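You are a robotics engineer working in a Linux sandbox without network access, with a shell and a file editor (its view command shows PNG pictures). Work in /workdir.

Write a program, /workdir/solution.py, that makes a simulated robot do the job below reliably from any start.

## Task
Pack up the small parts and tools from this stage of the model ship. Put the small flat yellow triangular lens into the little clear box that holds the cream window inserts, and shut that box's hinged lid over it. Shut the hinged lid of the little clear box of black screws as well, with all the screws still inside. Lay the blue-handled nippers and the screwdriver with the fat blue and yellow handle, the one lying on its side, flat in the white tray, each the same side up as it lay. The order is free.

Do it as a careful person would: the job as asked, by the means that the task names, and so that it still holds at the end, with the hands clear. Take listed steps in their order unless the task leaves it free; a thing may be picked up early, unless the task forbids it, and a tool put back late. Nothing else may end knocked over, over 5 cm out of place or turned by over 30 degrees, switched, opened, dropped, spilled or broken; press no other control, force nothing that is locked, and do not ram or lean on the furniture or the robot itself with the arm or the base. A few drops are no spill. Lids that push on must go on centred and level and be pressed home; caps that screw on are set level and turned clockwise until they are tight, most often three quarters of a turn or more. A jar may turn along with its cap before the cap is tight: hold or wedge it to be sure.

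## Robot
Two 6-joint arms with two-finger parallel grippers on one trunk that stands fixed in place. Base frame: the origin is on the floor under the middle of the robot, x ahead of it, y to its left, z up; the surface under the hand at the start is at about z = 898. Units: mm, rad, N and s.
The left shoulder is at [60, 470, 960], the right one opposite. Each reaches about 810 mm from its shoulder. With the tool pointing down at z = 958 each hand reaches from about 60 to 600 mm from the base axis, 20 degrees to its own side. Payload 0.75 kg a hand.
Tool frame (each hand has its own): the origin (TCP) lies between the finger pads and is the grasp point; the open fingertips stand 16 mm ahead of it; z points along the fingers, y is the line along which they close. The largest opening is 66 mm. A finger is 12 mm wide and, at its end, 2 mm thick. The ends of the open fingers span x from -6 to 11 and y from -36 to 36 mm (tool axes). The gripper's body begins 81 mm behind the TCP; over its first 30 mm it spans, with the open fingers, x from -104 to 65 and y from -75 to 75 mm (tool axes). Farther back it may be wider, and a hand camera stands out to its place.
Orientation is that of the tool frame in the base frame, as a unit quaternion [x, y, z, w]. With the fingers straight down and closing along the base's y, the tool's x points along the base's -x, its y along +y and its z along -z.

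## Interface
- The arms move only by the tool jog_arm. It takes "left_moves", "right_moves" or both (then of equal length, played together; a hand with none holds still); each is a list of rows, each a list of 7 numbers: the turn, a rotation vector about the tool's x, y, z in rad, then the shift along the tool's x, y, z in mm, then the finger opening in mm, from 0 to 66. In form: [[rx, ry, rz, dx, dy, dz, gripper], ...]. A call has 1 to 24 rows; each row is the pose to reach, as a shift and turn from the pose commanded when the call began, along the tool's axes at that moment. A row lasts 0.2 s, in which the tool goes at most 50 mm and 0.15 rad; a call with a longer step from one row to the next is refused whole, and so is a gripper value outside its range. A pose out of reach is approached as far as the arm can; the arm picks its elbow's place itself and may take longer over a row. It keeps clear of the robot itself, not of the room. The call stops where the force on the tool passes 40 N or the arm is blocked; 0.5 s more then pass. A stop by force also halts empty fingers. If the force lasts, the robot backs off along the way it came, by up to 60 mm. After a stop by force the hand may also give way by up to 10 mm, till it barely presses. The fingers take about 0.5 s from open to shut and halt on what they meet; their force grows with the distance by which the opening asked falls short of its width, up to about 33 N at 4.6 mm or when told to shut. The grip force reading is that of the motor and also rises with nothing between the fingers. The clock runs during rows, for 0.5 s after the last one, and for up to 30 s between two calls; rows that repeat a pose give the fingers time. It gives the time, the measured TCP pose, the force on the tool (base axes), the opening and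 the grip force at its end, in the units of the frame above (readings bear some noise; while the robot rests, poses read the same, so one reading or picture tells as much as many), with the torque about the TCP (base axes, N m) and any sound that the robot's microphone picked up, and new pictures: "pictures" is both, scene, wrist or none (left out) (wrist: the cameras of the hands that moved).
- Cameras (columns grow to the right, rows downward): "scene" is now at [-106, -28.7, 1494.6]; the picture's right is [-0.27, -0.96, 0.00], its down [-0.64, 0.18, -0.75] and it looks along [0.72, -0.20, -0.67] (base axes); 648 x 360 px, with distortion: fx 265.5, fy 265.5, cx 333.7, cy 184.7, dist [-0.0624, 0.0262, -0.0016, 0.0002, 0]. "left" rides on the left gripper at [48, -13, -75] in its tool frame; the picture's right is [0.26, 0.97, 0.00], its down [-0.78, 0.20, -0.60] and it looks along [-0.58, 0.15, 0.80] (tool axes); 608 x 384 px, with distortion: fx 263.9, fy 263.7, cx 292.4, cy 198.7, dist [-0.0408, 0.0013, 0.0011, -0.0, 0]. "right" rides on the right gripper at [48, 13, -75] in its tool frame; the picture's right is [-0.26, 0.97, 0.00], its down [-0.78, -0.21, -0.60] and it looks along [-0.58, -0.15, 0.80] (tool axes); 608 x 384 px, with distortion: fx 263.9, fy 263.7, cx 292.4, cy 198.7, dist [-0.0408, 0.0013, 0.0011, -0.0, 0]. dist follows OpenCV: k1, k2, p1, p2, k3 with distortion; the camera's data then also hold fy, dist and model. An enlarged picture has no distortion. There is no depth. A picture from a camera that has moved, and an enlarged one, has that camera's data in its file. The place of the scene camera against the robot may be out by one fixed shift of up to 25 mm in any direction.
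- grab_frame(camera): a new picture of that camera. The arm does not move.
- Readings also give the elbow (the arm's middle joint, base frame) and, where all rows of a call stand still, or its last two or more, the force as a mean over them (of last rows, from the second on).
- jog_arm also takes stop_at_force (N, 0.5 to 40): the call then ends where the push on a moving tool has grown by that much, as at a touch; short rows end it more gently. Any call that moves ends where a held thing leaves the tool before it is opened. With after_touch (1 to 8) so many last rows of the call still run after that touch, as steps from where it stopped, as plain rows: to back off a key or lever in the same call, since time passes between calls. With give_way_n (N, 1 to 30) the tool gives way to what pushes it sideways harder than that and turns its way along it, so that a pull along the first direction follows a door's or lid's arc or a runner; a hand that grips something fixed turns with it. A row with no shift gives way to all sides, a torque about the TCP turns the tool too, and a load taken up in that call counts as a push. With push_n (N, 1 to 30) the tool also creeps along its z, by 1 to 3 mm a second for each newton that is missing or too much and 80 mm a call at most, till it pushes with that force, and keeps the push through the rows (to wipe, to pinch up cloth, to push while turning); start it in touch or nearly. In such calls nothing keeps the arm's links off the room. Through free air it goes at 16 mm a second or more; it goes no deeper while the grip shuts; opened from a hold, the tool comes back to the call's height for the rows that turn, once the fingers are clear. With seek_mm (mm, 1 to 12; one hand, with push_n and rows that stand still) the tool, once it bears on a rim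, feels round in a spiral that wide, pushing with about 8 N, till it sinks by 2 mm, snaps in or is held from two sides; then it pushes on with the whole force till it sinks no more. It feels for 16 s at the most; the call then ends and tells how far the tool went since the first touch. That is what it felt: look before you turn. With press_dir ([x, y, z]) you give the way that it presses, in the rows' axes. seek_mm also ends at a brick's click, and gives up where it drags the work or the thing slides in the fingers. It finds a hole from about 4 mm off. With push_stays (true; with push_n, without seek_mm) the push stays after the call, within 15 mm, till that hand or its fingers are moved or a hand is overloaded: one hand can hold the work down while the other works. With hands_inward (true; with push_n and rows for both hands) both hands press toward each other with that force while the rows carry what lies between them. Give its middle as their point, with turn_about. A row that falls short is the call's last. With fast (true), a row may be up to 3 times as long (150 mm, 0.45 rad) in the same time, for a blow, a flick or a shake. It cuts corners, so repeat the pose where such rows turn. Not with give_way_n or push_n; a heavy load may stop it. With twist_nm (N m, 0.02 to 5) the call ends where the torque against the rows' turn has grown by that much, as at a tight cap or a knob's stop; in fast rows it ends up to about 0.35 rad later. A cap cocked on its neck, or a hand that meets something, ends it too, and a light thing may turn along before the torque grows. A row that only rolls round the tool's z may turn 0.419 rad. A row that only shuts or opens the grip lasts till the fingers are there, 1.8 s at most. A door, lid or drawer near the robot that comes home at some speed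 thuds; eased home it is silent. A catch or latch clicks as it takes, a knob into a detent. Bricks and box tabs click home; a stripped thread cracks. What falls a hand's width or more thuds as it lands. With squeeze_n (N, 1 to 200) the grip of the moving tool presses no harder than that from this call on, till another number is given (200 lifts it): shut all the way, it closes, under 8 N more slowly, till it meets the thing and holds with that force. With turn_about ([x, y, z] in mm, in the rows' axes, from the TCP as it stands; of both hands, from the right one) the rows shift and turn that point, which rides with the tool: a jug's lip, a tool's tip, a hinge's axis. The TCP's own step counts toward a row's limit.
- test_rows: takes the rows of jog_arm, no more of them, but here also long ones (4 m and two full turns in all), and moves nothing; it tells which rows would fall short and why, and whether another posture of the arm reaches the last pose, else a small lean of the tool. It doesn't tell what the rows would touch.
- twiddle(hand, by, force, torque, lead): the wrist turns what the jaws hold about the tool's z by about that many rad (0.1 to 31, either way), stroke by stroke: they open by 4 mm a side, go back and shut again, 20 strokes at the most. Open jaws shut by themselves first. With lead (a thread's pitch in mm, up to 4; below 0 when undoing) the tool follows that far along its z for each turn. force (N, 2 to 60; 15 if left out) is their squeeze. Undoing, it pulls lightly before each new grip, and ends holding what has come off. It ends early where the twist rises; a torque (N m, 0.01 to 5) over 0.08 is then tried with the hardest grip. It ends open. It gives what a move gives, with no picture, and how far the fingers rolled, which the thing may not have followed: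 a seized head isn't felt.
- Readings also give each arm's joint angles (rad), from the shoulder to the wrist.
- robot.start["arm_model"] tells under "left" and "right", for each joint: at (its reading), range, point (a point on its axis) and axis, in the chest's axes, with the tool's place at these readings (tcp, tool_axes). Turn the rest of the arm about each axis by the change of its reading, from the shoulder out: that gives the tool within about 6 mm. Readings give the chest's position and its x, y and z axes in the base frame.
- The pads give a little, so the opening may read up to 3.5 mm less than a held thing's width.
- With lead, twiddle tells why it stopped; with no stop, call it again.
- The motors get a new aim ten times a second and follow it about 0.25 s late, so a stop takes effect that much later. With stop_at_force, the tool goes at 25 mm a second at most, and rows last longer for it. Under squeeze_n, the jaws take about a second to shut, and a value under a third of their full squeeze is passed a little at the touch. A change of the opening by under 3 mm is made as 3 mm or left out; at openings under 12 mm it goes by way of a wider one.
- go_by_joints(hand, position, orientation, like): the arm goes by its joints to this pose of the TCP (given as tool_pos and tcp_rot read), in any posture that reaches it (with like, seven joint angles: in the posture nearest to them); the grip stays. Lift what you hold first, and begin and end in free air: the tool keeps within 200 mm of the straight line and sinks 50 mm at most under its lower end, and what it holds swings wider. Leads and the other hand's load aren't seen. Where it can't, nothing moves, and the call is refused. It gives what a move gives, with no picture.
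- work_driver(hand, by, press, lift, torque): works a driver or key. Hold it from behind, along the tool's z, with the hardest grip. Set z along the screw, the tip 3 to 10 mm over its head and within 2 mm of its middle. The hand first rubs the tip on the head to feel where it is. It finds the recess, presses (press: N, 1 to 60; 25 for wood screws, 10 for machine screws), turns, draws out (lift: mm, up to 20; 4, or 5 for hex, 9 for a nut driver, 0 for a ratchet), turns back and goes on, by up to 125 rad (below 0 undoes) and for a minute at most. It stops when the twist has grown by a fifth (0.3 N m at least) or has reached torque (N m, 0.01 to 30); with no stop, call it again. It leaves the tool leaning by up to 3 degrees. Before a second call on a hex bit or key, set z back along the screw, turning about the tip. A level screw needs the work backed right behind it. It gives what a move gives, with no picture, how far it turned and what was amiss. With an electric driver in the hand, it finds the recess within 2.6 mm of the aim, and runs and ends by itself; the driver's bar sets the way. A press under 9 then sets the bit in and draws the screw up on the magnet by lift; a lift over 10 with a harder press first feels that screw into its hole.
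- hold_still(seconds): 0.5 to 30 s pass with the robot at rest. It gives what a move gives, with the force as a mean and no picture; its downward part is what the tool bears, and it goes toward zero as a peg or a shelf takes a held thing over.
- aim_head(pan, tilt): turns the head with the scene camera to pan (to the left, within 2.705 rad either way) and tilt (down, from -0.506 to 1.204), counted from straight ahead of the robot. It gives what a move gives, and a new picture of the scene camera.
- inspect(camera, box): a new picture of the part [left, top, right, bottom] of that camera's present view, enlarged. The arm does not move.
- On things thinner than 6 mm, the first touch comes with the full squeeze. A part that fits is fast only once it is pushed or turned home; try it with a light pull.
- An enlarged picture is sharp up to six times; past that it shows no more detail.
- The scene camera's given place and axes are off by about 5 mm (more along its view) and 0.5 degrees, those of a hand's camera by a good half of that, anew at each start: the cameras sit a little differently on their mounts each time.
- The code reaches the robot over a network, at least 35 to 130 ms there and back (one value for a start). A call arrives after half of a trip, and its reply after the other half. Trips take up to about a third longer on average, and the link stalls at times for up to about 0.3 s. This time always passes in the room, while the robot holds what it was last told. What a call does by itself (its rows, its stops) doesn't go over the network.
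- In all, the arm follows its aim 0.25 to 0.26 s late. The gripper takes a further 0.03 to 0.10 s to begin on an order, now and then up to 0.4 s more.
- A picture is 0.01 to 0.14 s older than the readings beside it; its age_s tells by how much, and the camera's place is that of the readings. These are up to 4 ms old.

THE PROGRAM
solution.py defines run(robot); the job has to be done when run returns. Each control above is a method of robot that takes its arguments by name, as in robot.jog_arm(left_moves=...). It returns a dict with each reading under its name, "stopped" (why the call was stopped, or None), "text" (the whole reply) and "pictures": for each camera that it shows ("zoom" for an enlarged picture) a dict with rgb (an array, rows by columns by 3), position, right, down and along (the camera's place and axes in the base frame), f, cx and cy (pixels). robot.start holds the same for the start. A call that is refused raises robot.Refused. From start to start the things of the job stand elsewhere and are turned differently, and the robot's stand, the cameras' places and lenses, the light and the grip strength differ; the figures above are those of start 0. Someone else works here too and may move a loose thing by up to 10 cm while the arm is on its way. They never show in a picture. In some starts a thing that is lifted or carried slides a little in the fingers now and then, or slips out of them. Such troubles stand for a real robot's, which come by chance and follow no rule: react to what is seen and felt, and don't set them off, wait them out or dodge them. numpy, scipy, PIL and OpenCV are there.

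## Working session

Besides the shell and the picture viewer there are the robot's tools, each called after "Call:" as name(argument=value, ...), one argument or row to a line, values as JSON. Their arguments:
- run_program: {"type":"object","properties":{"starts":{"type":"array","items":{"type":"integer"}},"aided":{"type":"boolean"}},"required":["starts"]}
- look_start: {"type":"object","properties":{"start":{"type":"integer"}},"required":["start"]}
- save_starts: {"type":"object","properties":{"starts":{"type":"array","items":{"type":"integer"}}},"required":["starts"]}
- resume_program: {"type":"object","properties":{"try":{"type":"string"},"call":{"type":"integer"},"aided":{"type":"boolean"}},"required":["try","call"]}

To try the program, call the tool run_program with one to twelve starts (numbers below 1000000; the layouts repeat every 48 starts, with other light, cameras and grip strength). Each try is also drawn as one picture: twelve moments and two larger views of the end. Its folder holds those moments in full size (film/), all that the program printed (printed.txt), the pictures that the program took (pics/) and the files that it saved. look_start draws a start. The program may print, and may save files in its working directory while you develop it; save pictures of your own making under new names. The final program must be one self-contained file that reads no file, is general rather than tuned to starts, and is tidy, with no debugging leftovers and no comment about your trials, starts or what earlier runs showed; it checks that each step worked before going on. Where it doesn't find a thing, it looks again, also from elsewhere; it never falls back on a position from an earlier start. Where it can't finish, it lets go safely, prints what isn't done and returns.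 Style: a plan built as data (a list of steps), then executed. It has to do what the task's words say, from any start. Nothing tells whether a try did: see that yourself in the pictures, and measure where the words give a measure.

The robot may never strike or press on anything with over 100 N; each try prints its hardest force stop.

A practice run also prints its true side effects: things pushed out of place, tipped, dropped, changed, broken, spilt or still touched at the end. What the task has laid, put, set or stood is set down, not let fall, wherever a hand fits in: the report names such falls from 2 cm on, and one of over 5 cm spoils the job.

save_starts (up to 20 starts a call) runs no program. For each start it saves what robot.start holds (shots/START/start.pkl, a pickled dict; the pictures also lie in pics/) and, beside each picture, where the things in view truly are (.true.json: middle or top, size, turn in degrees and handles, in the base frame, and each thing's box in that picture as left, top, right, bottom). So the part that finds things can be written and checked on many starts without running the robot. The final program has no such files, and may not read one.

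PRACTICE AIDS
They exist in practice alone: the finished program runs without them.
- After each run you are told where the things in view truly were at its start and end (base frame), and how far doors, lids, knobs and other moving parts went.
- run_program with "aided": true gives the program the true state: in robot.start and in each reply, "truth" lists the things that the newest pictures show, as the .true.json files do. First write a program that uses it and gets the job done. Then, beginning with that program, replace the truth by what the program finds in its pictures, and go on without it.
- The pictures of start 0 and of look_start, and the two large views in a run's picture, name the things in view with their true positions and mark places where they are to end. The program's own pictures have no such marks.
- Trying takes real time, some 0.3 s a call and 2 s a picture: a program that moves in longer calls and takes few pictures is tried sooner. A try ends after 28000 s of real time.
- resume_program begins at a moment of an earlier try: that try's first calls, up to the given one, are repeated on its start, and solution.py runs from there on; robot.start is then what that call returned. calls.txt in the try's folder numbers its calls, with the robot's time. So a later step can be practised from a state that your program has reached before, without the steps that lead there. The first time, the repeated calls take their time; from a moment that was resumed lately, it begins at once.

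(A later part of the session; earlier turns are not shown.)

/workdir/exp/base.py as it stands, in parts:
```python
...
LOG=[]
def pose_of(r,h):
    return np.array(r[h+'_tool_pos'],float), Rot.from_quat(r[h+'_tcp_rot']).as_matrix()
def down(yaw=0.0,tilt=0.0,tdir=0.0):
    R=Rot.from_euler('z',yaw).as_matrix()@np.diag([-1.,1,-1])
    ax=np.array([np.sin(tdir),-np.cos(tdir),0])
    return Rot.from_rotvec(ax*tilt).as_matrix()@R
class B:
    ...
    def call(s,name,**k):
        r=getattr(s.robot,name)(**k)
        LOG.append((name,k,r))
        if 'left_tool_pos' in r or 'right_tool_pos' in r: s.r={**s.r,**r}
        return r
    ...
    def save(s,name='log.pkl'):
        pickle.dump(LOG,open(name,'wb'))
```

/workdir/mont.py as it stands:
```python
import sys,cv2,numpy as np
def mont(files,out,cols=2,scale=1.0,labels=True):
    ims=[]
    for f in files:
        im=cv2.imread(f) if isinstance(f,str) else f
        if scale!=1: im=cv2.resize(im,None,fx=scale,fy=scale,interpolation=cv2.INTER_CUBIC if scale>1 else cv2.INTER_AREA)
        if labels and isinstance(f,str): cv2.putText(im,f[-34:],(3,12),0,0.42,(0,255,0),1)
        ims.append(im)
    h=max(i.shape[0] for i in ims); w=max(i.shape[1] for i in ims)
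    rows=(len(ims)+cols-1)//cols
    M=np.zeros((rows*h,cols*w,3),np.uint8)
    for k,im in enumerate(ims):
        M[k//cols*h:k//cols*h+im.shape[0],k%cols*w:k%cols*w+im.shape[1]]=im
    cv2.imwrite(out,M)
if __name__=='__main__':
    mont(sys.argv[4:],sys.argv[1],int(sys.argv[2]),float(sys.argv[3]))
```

```bash
cd /workdir; ls runs/004_start0 runs/004_start0/pics runs/004_start0/film; cat runs/004_start0/calls.txt | cut -c1-200; head -30 runs/004_start0/printed.txt; python3 mont.py v/a.png 3 1 $(ls runs/004_start0/pics/*zoom*.png | head -7)
```

```text
runs/004_start0:
calls.txt
film
film.png
log.pkl
pics
printed.txt
solution.py

runs/004_start0/film:
00_0s.png
01_0s.png
02_5s.png
03_5s.png
04_5s.png
05_11s.png
06_11s.png
07_17s.png
08_17s.png
09_17s.png
10_18s.png
11_18s.png

runs/004_start0/pics:
000_left.json
000_left.png
000_right.json
000_right.png
000_scene.json
000_scene.png
003_scene.json
003_scene.png
004_zoom.json
004_zoom.png
005_zoom.json
005_zoom.png
006_zoom.json
006_zoom.png
007_zoom.json
007_zoom.png
008_zoom.json
008_zoom.png
009_zoom.json
009_zoom.png
010_zoom.json
010_zoom.png
011_right.json
011_right.png
012_right.json
012_right.png
013_zoom.json
013_zoom.png
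014_right.json
014_right.png
017_left.json
017_left.png
018_left.json
018_left.png
020_zoom.json
020_zoom.png
021_left.json
021_left.png
022_zoom.json
022_zoom.png
1 1.8 s jog_arm
2 4.0 s jog_arm
3 5.3 s aim_head
4 5.4 s inspect
5 5.5 s inspect
6 5.7 s inspect
7 5.8 s inspect
8 5.9 s inspect
9 6.1 s inspect
10 6.2 s inspect
11 8.6 s jog_arm
12 9.7 s jog_arm
13 9.8 s inspect
14 11.3 s jog_arm
15 13.9 s jog_arm
16 15.9 s jog_arm
17 17.0 s jog_arm
18 17.1 s inspect
19 18.1 s jog_arm
20 18.3 s inspect
left to [ 250  330 1100] err [ 4.  -2.8 -2.8] [-0.1  0.1  0. ] F [8.7, -7.1, 6.1] None
time_s: 1.8
left_tool_pos: [254.0, 327.2, 1097.2]
left_tcp_rot: [0.0, 1.0, -0.001, -0.001]
left_force: [8.7, -7.1, 6.1]
left_wrist_torque: [-0.16, -0.37, 0.05]
left_gripper_width: 66.0
left_grip_force: 0.0
left_joint angles: [0.632, -0.382, 0.0, 1.831, 0.003, 1.695, 0.632]
left_elbow: [14.0, 504.0, 1260.9]
right_tool_pos: [267.5, -112.2, 1099.3]
right_tcp_rot: [0.0, 1.0, -0.004, 0.0]
right_force: [-2.2, -4.7, -3.8]
right_wrist_torque: [0.21, -0.02, 0.04]
right_gripper_width: 66.0
right_grip_force: 0.0
right_joint angles: [1.047, 0.211, 0.0, 1.164, -0.003, 1.775, 1.045]
right_elbow: [121.1, -365.0, 1241.2]
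left joints allow a turn about the tool's z of: [3.665, -2.443]
chest position: [-0.1, -0.0, 960.0]
chest axes: [[1.0, 0.0, 0.0], [0.0, 1.0, 0.0], [0.0, 0.0, 1.0]]
head pan, tilt: [-0.276, 0.73]
dict_keys(['stopped', 'text', 'time_s', 'left_tool_pos', 'left_tcp_rot', 'left_force', 'left_wrist_torque', 'left_gripper_width', 'left_grip_force', 'left_joint angles', 'left_elbow', 'right_tool_pos', 'right_tcp_rot', 'right_force', 'right_wrist_torque', 'right_gripper_width', 'right_grip_force', 'right_joint angles', 'right_elbow', "left joints allow a turn about the tool's z of", 'chest position', 'chest axes', 'head pan, tilt', 'truth', 'pictures'])
right to [ 200 -400 1100] err [4.5 1.5 0.1] [0.3 0.  0.2] F [7.5, 4.6, 6.6] None
time_s: 5.3
left_tool_pos: [253.6, 329.6, 1096.7]
left_tcp_rot: [-0.002, 1.0, -0.001, -0.003]
left_force: [6.3, -6.3, 1.7]
left_wrist_torque: [-0.12, -0.31, 0.01]
left_gripper_width: 66.0
```

View /workdir/v/a.png

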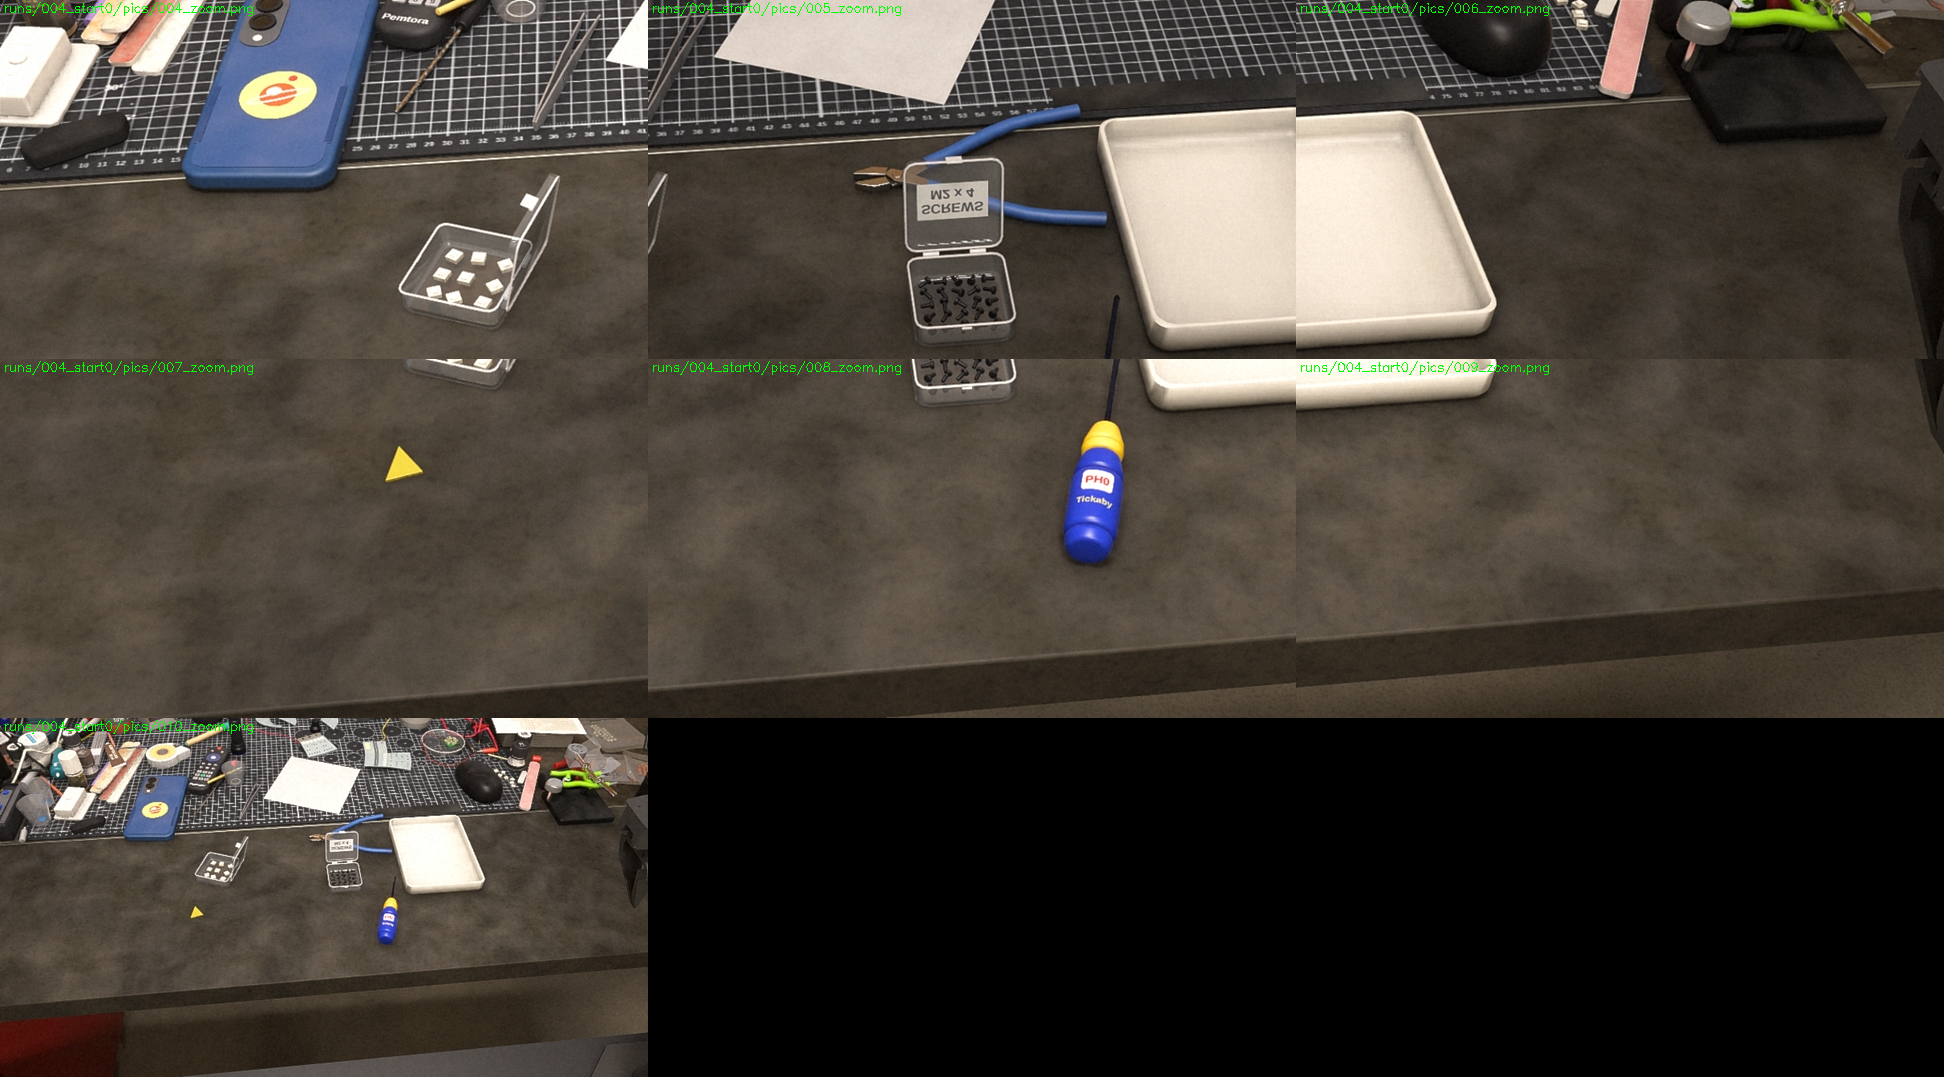

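```bash
cd /workdir; P=runs/004_start0/pics; python3 mont.py v/a.png 3 1 $P/011_right.png $P/012_right.png $P/013_zoom.png $P/014_right.png $P/017_left.png $P/018_left.png $P/020_zoom.png $P/021_left.png $P/022_zoom.png
```

```text
(no output)
```

View /workdir/v/a.png

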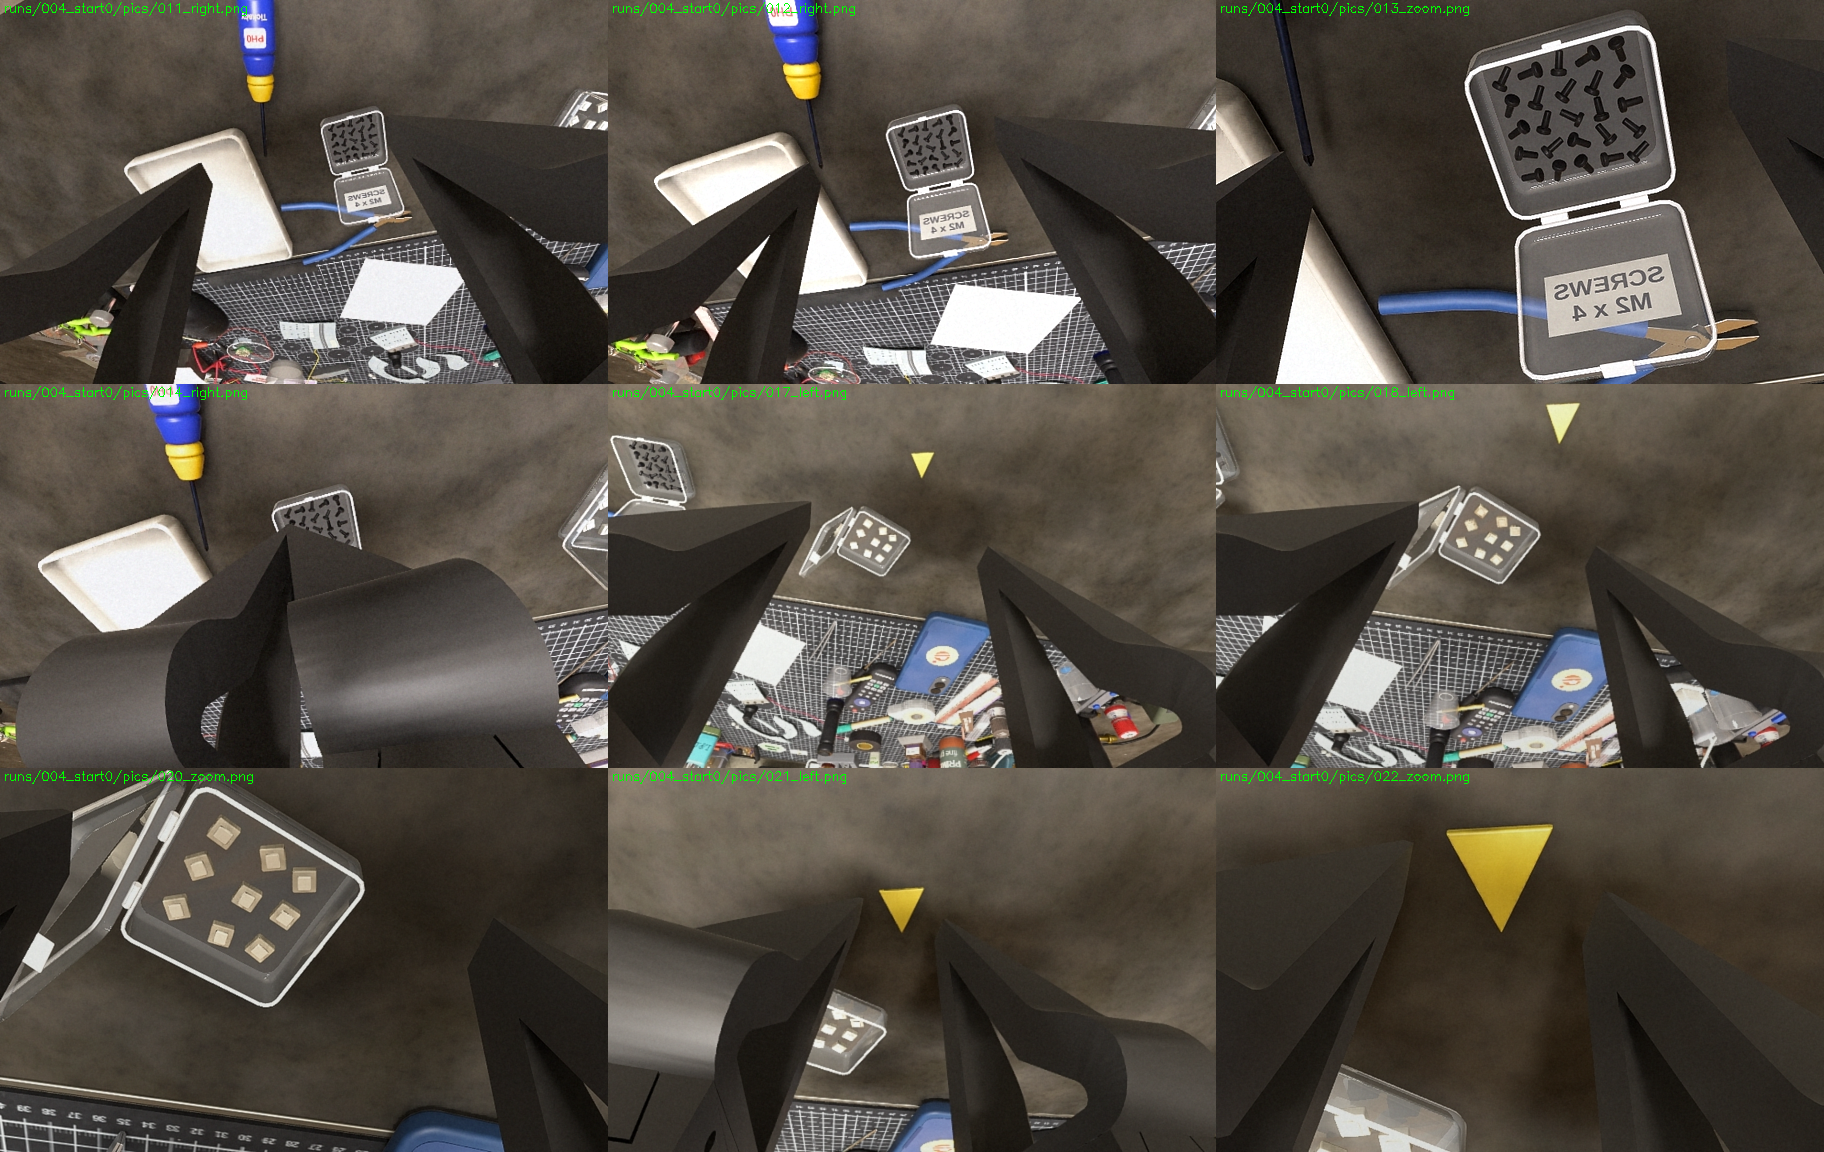

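```bash
cd /workdir; cat > exp/cam.py <<'E'
import numpy as np, cv2, pickle
from scipy.spatial.transform import Rotation as Rot
class Cam:
    def __init__(s,p):
        s.rgb=p['rgb']; s.p=np.array(p['position'],float)
        R=np.array([p['right'],p['down'],p['along']],float).T
        U,_,V=np.linalg.svd(R); s.R=U@V
        s.f=p['f']; s.fy=p.get('fy',p['f']); s.cx=p['cx']; s.cy=p['cy']; s.dist=np.array(p.get('dist',np.zeros(5)),float)
    def proj(s,X):
        c=(np.asarray(X,float)-s.p)@s.R
        z=np.maximum(c[...,2],1e-3); x=c[...,0]/z; y=c[...,1]/z
        k1,k2,p1,p2,k3=s.dist; r2=np.minimum(x*x+y*y,3.0); d=1+r2*(k1+r2*(k2+r2*k3))
        xd=x*d+2*p1*x*y+p2*(r2+2*x*x); yd=y*d+p1*(r2+2*y*y)+2*p2*x*y
        return np.stack([s.f*xd+s.cx,s.fy*yd+s.cy],-1)
    def ortho(s,x0,x1,y0,y1,res,z=897,img=None):
        xs=np.arange(x1,x0,-res); ys=np.arange(y1,y0,-res)
        X=np.stack([*np.meshgrid(xs,ys,indexing='ij'),np.full((len(xs),len(ys)),z)],-1)
        uv=s.proj(X).astype(np.float32)
        im=s.rgb if img is None else img
        return cv2.remap(im,uv[...,0],uv[...,1],cv2.INTER_LINEAR), (uv[...,0]>1)&(uv[...,1]>1)&(uv[...,0]<im.shape[1]-2)&(uv[...,1]<im.shape[0]-2)
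E
cat > t1.py <<'E'
import sys; sys.path.insert(0,'exp')
from cam import *
from mont import mont
L=pickle.load(open('runs/004_start0/log.pkl','rb'))
def hp(rgb,s1,s2):
    g=np.log(rgb.astype(np.float32).mean(2)+8)
    d=cv2.GaussianBlur(g,(0,0),s1)-cv2.GaussianBlur(g,(0,0),s2)
    return cv2.cvtColor(np.clip(128+d*2000,0,255).astype(np.uint8),cv2.COLOR_GRAY2BGR)
ims=[]
for i,c in((7,'zoom'),(16,'left'),(17,'left'),(19,'left')):
    cam=Cam(L[i][2]['pictures'][c])
    o,m=cam.ortho(300,520,0,300,0.5)
    ims.append(hp(o,2,12))
mont(ims,'v/a.png',2)
print([ (t['name'],t.get('box')) for t in L[18][2]['truth']][:8])
E
python3 t1.py
```

```text
[('yellow lens', None), ('window box', None), ('window box lid', None), ('screw box lid', None), ('sprue nippers', None), ('parts tray', None), ('cross-head screwdriver', None), ('window insert', None)]
```

View /workdir/v/a.png

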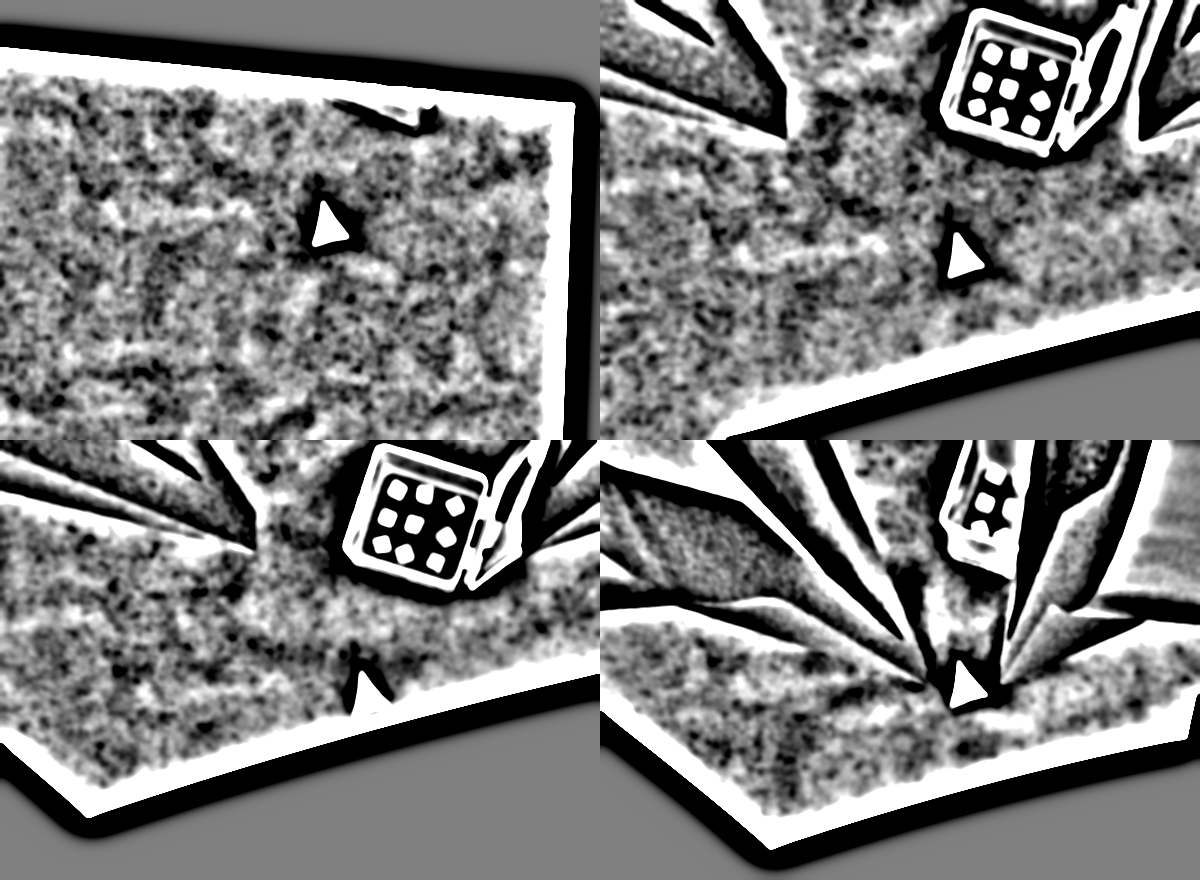

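```bash
cd /workdir; cat > t2.py <<'E'
import sys,json; sys.path.insert(0,'exp')
from cam import *
for s in range(0,36,1):
    d=pickle.load(open(f'shots/{s}/start.pkl','rb'))
    out=[]
    for c in('scene','left','right'):
        cam=Cam(d['pictures'][c]); E=[]
        for t in json.load(open(f'shots/{s}/pics/000_{c}.true.json'))['things']:
            if 'box' in t and t['name'] in('yellow lens','window insert','small screw','window box','screw box'):
                b=t['box']; uv=np.array([(b[0]+b[2])/2,(b[1]+b[3])/2]); E.append(uv-cam.proj(t['centre']))
        out.append('%s %s'%(c,np.round(np.median(E,0),1)) if E else c+' -')
    print(s,*['%-24s'%o for o in out],np.round(d['pictures']['scene']['position']),d['head pan, tilt'])
E
python3 t2.py
```

```text
0 scene [-7.6 -0.9]        left [18.2 -0.5]         right [ 25.6 -12.2]      [-106.  -29. 1495.] [-0.276, 0.73]
1 scene [6.7 0.8]          left [-17.9 -29.7]       right [ 23.1 -17.8]      [-109.  -18. 1486.] [-0.185, 0.812]
2 scene [7.8 0.4]          left [-3.2 -4.6]         right [-5.2 10.1]        [-104.   19. 1494.] [0.18, 0.74]
3 scene [-1.8 -5.9]        left [16.6  4.7]         right [ 20.3 -28.4]      [-102.   11. 1496.] [0.105, 0.714]
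4 scene [-5.8 -3.4]        left [-10.3   2.4]       right [ 6.3 -2.8]        [-110.   18. 1485.] [0.187, 0.82]
5 scene [-1.6  1.8]        left [12.8  3.5]         right [-21.3  -2.3]      [-112.   19. 1482.] [0.197, 0.853]
6 scene [3.  0.7]          left [-13.6  18.5]       right [-32.5   3. ]      [-112.   33. 1487.] [0.33, 0.801]
7 scene [ 2.4 -4.5]        left [-0.1 13.8]         right [ -7.1 -32.4]      [-110.   10. 1484.] [0.106, 0.838]
8 scene [-4.1 -0.6]        left [-30.6 -10.5]       right [-8.9  4.1]        [-103.   28. 1499.] [0.262, 0.689]
9 scene [-3.   1.9]        left [10.4  2.8]         right [ -6.  -12.1]      [-116.   17. 1477.] [0.185, 0.904]
10 scene [ 2.2 -4.7]        left [-8.7 -4.4]         right [ 3.9 -1. ]        [-104.   12. 1492.] [0.12, 0.756]
11 scene [1.5 4.1]          left [5.7 7.4]           right [-22.3   3.4]      [-111.   -8. 1482.] [-0.087, 0.859]
12 scene [-4.3 -1.4]        left [-0.3 -9.3]         right [-23.   45.8]      [-111.   -8. 1481.] [-0.086, 0.862]
13 scene [ 3.1 -3.1]        left [ -8.6 -31.5]       right [10.   5.7]        [-128.   22. 1466.] [0.267, 1.035]
14 scene [-6.1 -1.7]        left [ 6. -2.]           right [-5.2 -6.5]        [-133.  -33. 1465.] [-0.421, 1.044]
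15 scene [8.8 1.1]          left [17.7  7.1]         right [ 12.7 -15.2]      [-117.    8. 1474.] [0.094, 0.941]
16 scene [ 6.7 -2.1]        left [17.3 15.5]         right [-29.8  19.2]      [-126.  -19. 1467.] [-0.234, 1.025]
17 scene [ 3.1 -0.9]        left [10.7 -0.1]         right [ -0.7 -23.9]      [-1.020e+02 -1.000e+00  1.495e+03] [-0.007, 0.728]
18 scene [-3.   4.8]        left [ 0.6 -3.6]         right [-14.4  -8.4]      [-115.   -4. 1476.] [-0.038, 0.916]
19 scene [ 6.5 -3.2]        left [11.2 -0.3]         right [-0.8 -2.3]        [-113.  -33. 1486.] [-0.342, 0.812]
20 scene [-0.5 -7.2]        left [ 2.9 -5.8]         right [-2.   2.7]        [-101.  -10. 1497.] [-0.094, 0.705]
21 scene [ 3.8 -8.4]        left [-9.5  4.4]         right [-21.1  -1.7]      [-124.  -27. 1470.] [-0.316, 0.981]
22 scene [-5.8  4.6]        left [10.3  0.2]         right [-20.2   5.8]      [-108.   -5. 1486.] [-0.049, 0.813]
23 scene [ 4.6 -4.9]        left [-2.5 -1.6]         right [-18.5  16.4]      [-106.   -9. 1489.] [-0.093, 0.782]
24 scene [ 6.5 -1. ]        left [1.  8.9]           right [-6.6 -9.8]        [-112.   21. 1483.] [0.22, 0.846]
25 scene [-4.1  1.4]        left -                   right [-23.    4.6]      [-125.   18. 1468.] [0.218, 1.014]
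26 scene [-0.5 -3.3]        left [-10.2  -0.8]       right [-25.3  27.5]      [-114.   14. 1478.] [0.152, 0.895]
27 scene [ 0.7 -7. ]        left [ 3.2 -1. ]         right [22.3 -5.7]        [-120.   23. 1474.] [0.258, 0.942]
28 scene [ 4.8 -7.7]        left [-8.9 -7.7]         right [-25.2   2.9]      [-118.   24. 1476.] [0.265, 0.915]
29 scene [0.4 4.4]          left [12.8 19.1]         right [-3.5 12.7]        [-120.  -23. 1474.] [-0.262, 0.937]
30 scene [-2.3  2.8]        left [ -5.1 -16. ]       right [-13.   -2.1]      [-119.   18. 1474.] [0.204, 0.941]
31 scene [6.7 1.2]          left [-11.3   3.8]       right -                  [-124.   -0. 1467.] [-0.005, 1.018]
32 scene [3.6 3.6]          left [ 1.  -8.9]         right [-11.5  21.6]      [-117.   17. 1475.] [0.183, 0.927]
33 scene [-0.  3.]          left [ -9.7 -13. ]       right [7.2 0.3]          [-101.    7. 1497.] [0.07, 0.709]
34 scene [-0.2 -0.8]        left [-11.2  -8.7]       right [-11.7   0. ]      [-126.  -28. 1470.] [-0.337, 0.991]
35 scene [-7.2 -3.5]        left [-11.9   9.2]       right [ -1.1 -13.1]      [-106.  -20. 1492.] [-0.194, 0.756]
```

```bash
cd /workdir; cat > exp/kin.py <<'E'
import numpy as np
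from scipy.spatial.transform import Rotation as Rot
class Kin:
    IDX=[0,1,3,4,5,6]
    def __init__(s,model,chest=(0,0,960.)):
        I=s.IDX
        s.at=np.array(model['at'])[I]; s.rng=np.array(model['range'])[I]
        s.pt=np.array(model['point'])[I]+chest; s.ax=np.array(model['axis'])[I]; s.ax/=np.linalg.norm(s.ax,axis=1)[:,None]
        s.tcp=np.array(model['tcp'])+chest
        U,_,V=np.linalg.svd(np.array(model['tool_axes']).T); s.R0=U@V
    def fk(s,q,jac=False):
        R=np.eye(3); t=np.zeros(3); A=[];P=[]
        Rs=Rot.from_rotvec(s.ax*(np.asarray(q)-s.at)[:,None]).as_matrix()
        for i in range(6):
            A.append(R@s.ax[i]); P.append(R@s.pt[i]+t)
            t=t+R@(s.pt[i]-Rs[i]@s.pt[i]); R=R@Rs[i]
        p=R@s.tcp+t; R=R@s.R0
        if not jac: return p,R
        A=np.array(A);P=np.array(P)
        return p,R,np.vstack([np.cross(A,p-P).T,A.T])
    def ik(s,p,R,q0,it=40):
        q=np.array(q0,float); W=np.array([1,1,1,200,200,200.])
        for _ in range(it):
            p1,R1,J=s.fk(q,True)
            e=np.r_[p-p1,Rot.from_matrix(R@R1.T).as_rotvec()]*W
            if np.abs(e).max()<0.01: break
            J=J*W[:,None]
            dq=np.linalg.solve(J.T@J+4*np.eye(6),J.T@e)
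            dq*=min(1,0.4/np.abs(dq).max())
            q=np.clip(q+dq,s.rng[:,0],s.rng[:,1])
        return q,np.linalg.norm(e)
E
cat > t3.py <<'E'
import sys,pickle; sys.path.insert(0,'exp')
from kin import *
from base import *
np.set_printoptions(precision=2,suppress=True,linewidth=170)
L=pickle.load(open('runs/004_start0/log.pkl','rb'))
st=L[0][2]
K={h:Kin(st['arm_model'][h]) for h in('left','right')}
for n,k,r in L:
    if n!='jog_arm': continue
    h='left' if 'left_moves' in k else 'right'
    q=np.array(r[h+'_joint angles'])[Kin.IDX]
    p,R=K[h].fk(q); p1,R1=pose_of(r,h)
    print(h,q,p-p1,np.degrees(Rot.from_matrix(R@R1.T).as_rotvec()))
k=K['right']
print(k.fk(np.zeros(6),True))
print([np.linalg.norm(k.pt[i+1]-k.pt[i]) for i in range(5)],np.linalg.norm(k.tcp-k.pt[5]))
for tilt in (0,10,20,30,40,50,60):
    best=0
    for d in range(400,820,5):
        a=0.7; p=np.array([60+d*np.cos(a),-470+d*np.sin(a),897+16*np.cos(np.radians(tilt))])
        q,e=k.ik(p,down(a,np.radians(tilt),a),k.at,100)
        if e<0.5: best=d;qb=q
    print(tilt,best,qb)
print(down(0,0.3,0))
E
python3 t3.py
```

```text
left [ 0.63 -0.38  1.83  0.    1.7   0.63] [0.01 0.09 0.08] [0.06 0.05 0.03]
right [ 0.45 -0.64  2.    0.01  1.78  0.45] [-0.02  0.21  0.42] [ 0.1  -0.06 -0.01]
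right [0.81 0.36 1.11 0.01 1.67 0.81] [-0.2   0.1   0.49] [ 0.   -0.09  0.05]
right [0.81 0.5  1.04 0.   1.6  0.81] [-0.03 -0.06 -0.63] [-0.01  0.06 -0.04]
right [ 0.81  0.51  1.04 -0.    1.59  0.82] [ 0.03 -0.32  0.17] [0.03 0.04 0.07]
right [ 0.45 -0.64  2.01  0.01  1.77  0.45] [0.03 0.08 0.39] [ 0.04 -0.13 -0.05]
left [0.83 0.53 0.8  0.   1.8  0.83] [0.   0.01 0.44] [-0.02  0.    0.03]
left [0.78 0.68 0.74 0.   1.72 0.78] [-0.2  -0.03 -0.32] [-0.09 -0.02  0.05]
left [ 0.81  0.53  1.24 -0.    1.41  0.8 ] [-0.04  0.12 -0.07] [0.05 0.05 0.02]
(array([ 119.46, -469.93, 1759.66]), array([[ 1., -0., -0.],
       [ 0.,  1., -0.],
       [ 0.,  0.,  1.]]), array([[ -0.07, 799.66, 499.64,  -0.01, 199.71,  -0.01],
       [ 59.46,   0.05,   0.03,  -0.09,   0.03,  -0.1 ],
       [  0.  , -59.46,   0.14,   0.  ,   0.14,   0.  ],
       [  0.  ,  -0.  ,  -0.  ,  -0.  ,  -0.  ,   0.  ],
       [  0.  ,   1.  ,   1.  ,   0.  ,   1.  ,  -0.  ],
       [  1.  ,   0.  ,  -0.  ,   1.  ,  -0.  ,   1.  ]]))
[np.float64(48.10000000000002), np.float64(305.87613506123694), np.float64(199.9324135801896), np.float64(100.00569983755929), np.float64(104.70353384676187)] 95.00305258253547
0 585 [ 0.7   1.06  0.32 -0.    1.76 -0.  ]
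10 620 [ 0.7   1.05  0.35 -0.    1.57 -0.  ]
20 655 [ 0.7   1.05  0.38 -0.    1.36 -0.  ]
30 690 [ 0.7   1.07  0.39  0.    1.16 -0.  ]
40 725 [ 0.7   1.17  0.28  0.    1.   -0.  ]
50 750 [ 0.7   1.13  0.43  0.    0.71 -0.  ]
60 775 [ 0.7   1.22  0.36  0.    0.51 -0.  ]
[[-0.96  0.    0.3 ]
 [ 0.    1.    0.  ]
 [-0.3   0.   -0.96]]
```

```bash
cd /workdir; cat > exp/base2.py <<'E'
class B2(B):
    def __init__(s,robot):
        super().__init__(robot)
        s.cmd={h:pose_of(s.r,h) for h in('left','right')}
        s.K={h:Kin(robot.start['arm_model'][h]) for h in('left','right')}
    def q(s,h): return np.array(s.r[h+'_joint angles'])[Kin.IDX]
    def show(s,h,tag=''):
        p,R=s.cmd[h]; p1,R1=pose_of(s.r,h); q=s.q(h)
        qc,_=s.K[h].ik(p,R,q); J=s.K[h].fk(q,True)[2]
        tau=J.T@np.r_[np.array(s.r[h+'_force'])/1000,s.r[h+'_wrist_torque']]
        LOG.append(('cmd',dict(h=h,p=p,R=R,qc=qc,q=q,tau=tau,tag=tag),{}))
        print('%6.1f %-10s'%(s.r['time_s'],tag),h[0],'e',np.round(p1-p,1),'dq',np.round((qc-q)*1000).astype(int),'tau',np.round(tau,2),'F',s.r[h+'_force'],s.r['stopped'] or '')
    def go(s,h,p,R,grip=None,step=40,ast=0.14,hold=0,tag='',**k):
        if grip is not None: s.grip[h]=grip
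        p0,R0=s.cmd[h]; p=np.array(p,float)
        d=R0.T@(p-p0); w=Rot.from_matrix(R0.T@R).as_rotvec()
        n=int(max(1,np.ceil(np.linalg.norm(d)/step),np.ceil(np.linalg.norm(w)/ast)))
        rows=[[*map(float,w*(i/n)),*map(float,d*(i/n)),s.grip[h]] for i in range(1,n+1)]
        rows+=[rows[-1]]*hold
        assert len(rows)<=24,len(rows)
        r=s.call('jog_arm',**{h+'_moves':rows},**k)
        s.cmd[h]=(p,R); s.show(h,tag)
        return r
    def wait(s,h,t):
        s.call('hold_still',seconds=t); s.show(h,'wait')
    def joints(s,h,p,R):
        s.call('go_by_joints',hand=h,position=[float(x) for x in p],orientation=[float(x) for x in Rot.from_matrix(R).as_quat()])
        s.cmd[h]=(np.array(p,float),R); s.show(h,'joints')
E
cat > exp/e2.py <<'E'
def run(robot):
    np.set_printoptions(precision=2,suppress=True,linewidth=170)
    b=B2(robot)
    try:
        h='right'
        b.wait(h,0.5)
        P=np.array([380,-250,1000.])
        b.go(h,P,down(),tag='big')
        for t in(0.5,0.5,1,2,4,8): b.wait(h,t)
        for d in([0,0,-20],[0,0,-5],[0,0,-2],[0,0,2],[0,0,5],[0,0,5],[0,0,5],[0,0,5],[0,0,5],[10,0,0],[10,0,0],[-5,0,0],[-5,0,0],[-5,0,0],[-5,0,0]):
            P=P+d; b.go(h,P,down(),tag=str(d))
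            b.wait(h,0.5)
        b.go(h,P+[0,40,0],down(),tag='y40')
        b.go(h,P+[0,40,0],down(),tag='same')
        b.go(h,P+[0,40,0],down(),tag='same',hold=4)
        b.go(h,P,down(),tag='back')
        b.go(h,P,down(),tag='grip',grip=20,hold=3)
        b.wait(h,1)
        b.joints(h,[350,-200,1020],down(0.3))
        for t in(0.5,0.5,2): b.wait(h,t)
        b.go(h,[350,-200,1020],down(0.3),tag='same')
    finally:
        b.save()
E
cat exp/kin.py exp/base.py exp/base2.py exp/e2.py > solution.py
```

```text
(no output)
```

Call:
run_program(
  starts=[0],
  aided=true,
)

```text
start 0: the program ran to its end; ended at 66 s after 49 calls; force stops 0; side effects: none; picture: runs/005_start0/film.png
truly, at the start (base frame, mm): yellow lens middle [396.0, 116.0, 898.0], turned 36.0 degrees; window box middle [477.0, 83.0, 905.0], turned 158.0 degrees; window box lid middle [463.0, 47.0, 939.0], turned to 105.0 degrees (shut 0.0, open 150.0); screw box lid middle [477.0, -110.0, 938.0], turned to 105.0 degrees (shut 0.0, open 178.0); sprue nippers middle [560.0, -130.0, 902.0], turned -90.0 degrees; parts tray top [480.0, -260.0, 900.0], turned 0.0 degrees; cross-head screwdriver middle [371.0, -170.0, 910.0], turned -17.0 degrees; screw box middle [440.0, -110.0, 905.0], turned -90.0 degrees; window insert middle [458.0, 75.0, 903.0], turned -28.0 degrees; window insert middle [470.0, 70.0, 903.0], turned -63.0 degrees; window insert middle [477.0, 85.0, 903.0], turned -113.0 degrees; window insert middle [481.0, 97.0, 903.0], turned -27.0 degrees; window insert middle [485.0, 64.0, 903.0], turned -69.0 degrees; nipper handle middle [515.0, -139.0, 901.0], turned to -0.0 degrees (shut 0.0, open 16.0); parts tray middle [480.0, -260.0, 907.0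], turned 0.0 degrees; strip of black tape middle [599.0, -261.0, 900.0], turned -90.0 degrees
truly, at the end (base frame, mm): yellow lens middle [396.0, 116.0, 898.0], turned 36.0 degrees; window box middle [477.0, 83.0, 905.0], turned 158.0 degrees; window box lid middle [463.0, 47.0, 939.0], turned to 105.0 degrees (shut 0.0, open 150.0); screw box lid middle [477.0, -110.0, 938.0], turned to 105.0 degrees (shut 0.0, open 178.0); sprue nippers middle [560.0, -130.0, 902.0], turned -90.0 degrees; cross-head screwdriver middle [371.0, -170.0, 910.0], turned -17.0 degrees; screw box middle [440.0, -110.0, 905.0], turned -90.0 degrees; parts tray middle [480.0, -260.0, 907.0], turned 0.0 degrees; nipper handle middle [515.0, -139.0, 901.0], turned to -0.0 degrees (shut 0.0, open 16.0); window insert middle [458.0, 75.0, 903.0], turned -28.0 degrees; strip of black tape middle [599.0, -261.0, 900.0], turned -90.0 degrees; window insert middle [470.0, 70.0, 903.0], turned -63.0 degrees; window insert middle [477.0, 85.0, 903.0], turned -113.0 degrees; window insert middle [481.0, 97.0, 903.0], turned -27.0 degrees; window insert middle [485.0, 64.0, 903.0], turned -69.0 degrees; computer mouse middle [661.0, -387.0, 918.0], turned -78.0 degrees
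truly, parts that move: window box lid turns from 0 (shut) to 150 (open) degrees: 105 at the start, 105 to 105 on the way, 105 at the end; screw box lid turns from 0 (shut) to 178 (open) degrees: 105 at the start, 105 to 105 on the way, 105 at the end; nipper handle turns from 0 (shut) to 16 (open) degrees: -0 at the start, -0 to -0 on the way, -0 at the end
 -0.01] F [-11.9, -6.8, -5.1] 
  45.2 [-5, 0, 0] r e [ 1.8 -0.9  1. ] dq [ 7  1  3 -7  2  9] tau [-0.46 -1.3  -2.78 -0.25 -1.13 -0.01] F [6.3, 2.7, 4.5] 
  46.3 wait       r e [ 1.  -0.3  0.6] dq [ 5  1  1 -7  2  8] tau [-0.55 -1.04 -2.35 -0.28 -1.01 -0.03] F [5.7, 2.0, 3.6] 
  47.1 [-5, 0, 0] r e [ 2.  -0.6 -4.3] dq [  7 -13   4  -7   0  11] tau [-0.29 -0.95 -4.46 -0.15 -2.38 -0.02] F [12.0, 7.0, 4.6] 
  48.3 wait       r e [ 1.8 -0.7 -4.5] dq [  7 -13   3  -7   0  11] tau [-0.11 -0.33 -3.73 -0.08 -2.2  -0.08] F [11.0, 6.7, 2.9] 
  49.1 [-5, 0, 0] r e [ 1.9  0.3 -8.5] dq [  5 -24   3  -7   1   8] tau [-0.02 -0.3  -5.27 -0.02 -3.31 -0.02] F [15.3, 10.2, 3.1] 
  50.2 wait       r e [ 1.6  0.3 -8.6] dq [  5 -22   1  -7   1   8] tau [-0.42  0.08 -4.77 -0.21 -3.15 -0.02] F [15.2, 8.9, 2.1] 
  51.0 [-5, 0, 0] r e [ 2.1  0.2 -8.1] dq [  7 -24   5  -7   0   9] tau [-0.09 -0.07 -5.22 -0.08 -3.38 -0.07] F [15.7, 10.2, 2.6] 
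  52.2 wait       r e [ 1.8  0.1 -8.1] dq [  5 -22   4  -7   0   8] tau [-0.45 -0.29 -5.1  -0.23 -3.15 -0.03] F [15.3, 9.0, 3.2] 
  53.0 y40        r e [-2.1 -3.3  2.3] dq [  7  20 -20  -7   9   7] tau [-0.07  1.24  4.98 -0.03  2.69 -0.02] F [-11.7, -9.7, -5.5] 
  53.8 same       r e [-1.8 -1.9  2.8] dq [  5  16 -13  -7   7   6] tau [-0.8   1.27  4.94 -0.4   2.64 -0.05] F [-10.4, -11.1, -5.6] 
  55.5 same       r e [-1.6 -1.6  3.1] dq [  3  15 -11  -7   5   6] tau [-0.04  1.21  4.48  0.01  2.4  -0.06] F [-10.3, -8.7, -5.1] 
  56.3 back       r e [ 0.9  3.  -7.4] dq [ -2 -26   9  -7  -2  -1] tau [ 0.33 -0.39 -5.16  0.2  -3.19  0.01] F [14.0, 10.8, 3.3] 
  58.0 grip       r e [ 1.   1.3 -6.9] dq [  2 -19   2  -9   3   2] tau [-0.16 -0.19 -4.48 -0.13 -2.76 -0.01] F [13.2, 8.6, 2.8] 
  59.6 wait       r e [ 0.8  1.2 -6.9] dq [  2 -19   0  -9   3   2] tau [-0.23  0.15 -3.85 -0.17 -2.5   0.  ] F [12.2, 7.7, 1.8] 
  60.6 joints     r e [-0.8 -2.2 -5. ] dq [  2  -4 -13   0   3 -10] tau [-0.12  0.94  4.95  0.02  2.79  0.05] F [-11.4, -10.8, -5.4] 
  61.7 wait       r e [-0.9 -1.8 -4.9] dq [  0  -4 -11   0   1  -7] tau [-0.29  1.01  4.21 -0.07  2.22  0.05] F [-9.0, -9.2, -5.2] 
  62.9 wait       r e [-0.9 -1.7 -4.9] dq [  0  -5 -10   0   1  -7] tau [-0.05  0.69  3.61  0.01  1.96  0.02] F [-8.4, -7.9, -4.2] 
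  65.5 wait       r e [-0.7 -1.4 -4.7] dq [ 0 -5 -8  0  1 -7] tau [-0.18  0.51  3.04 -0.01  1.69  0.09] F [-7.1, -6.9, -3.4] 
  66.3 same       r e [-0.7 -1.3 -4.6] dq [ 0 -5 -8  0  1 -7] tau [-0.07  0.09  2.69 -0.02  1.65  0.01] F [-7.1, -6.8, -2.4]
```

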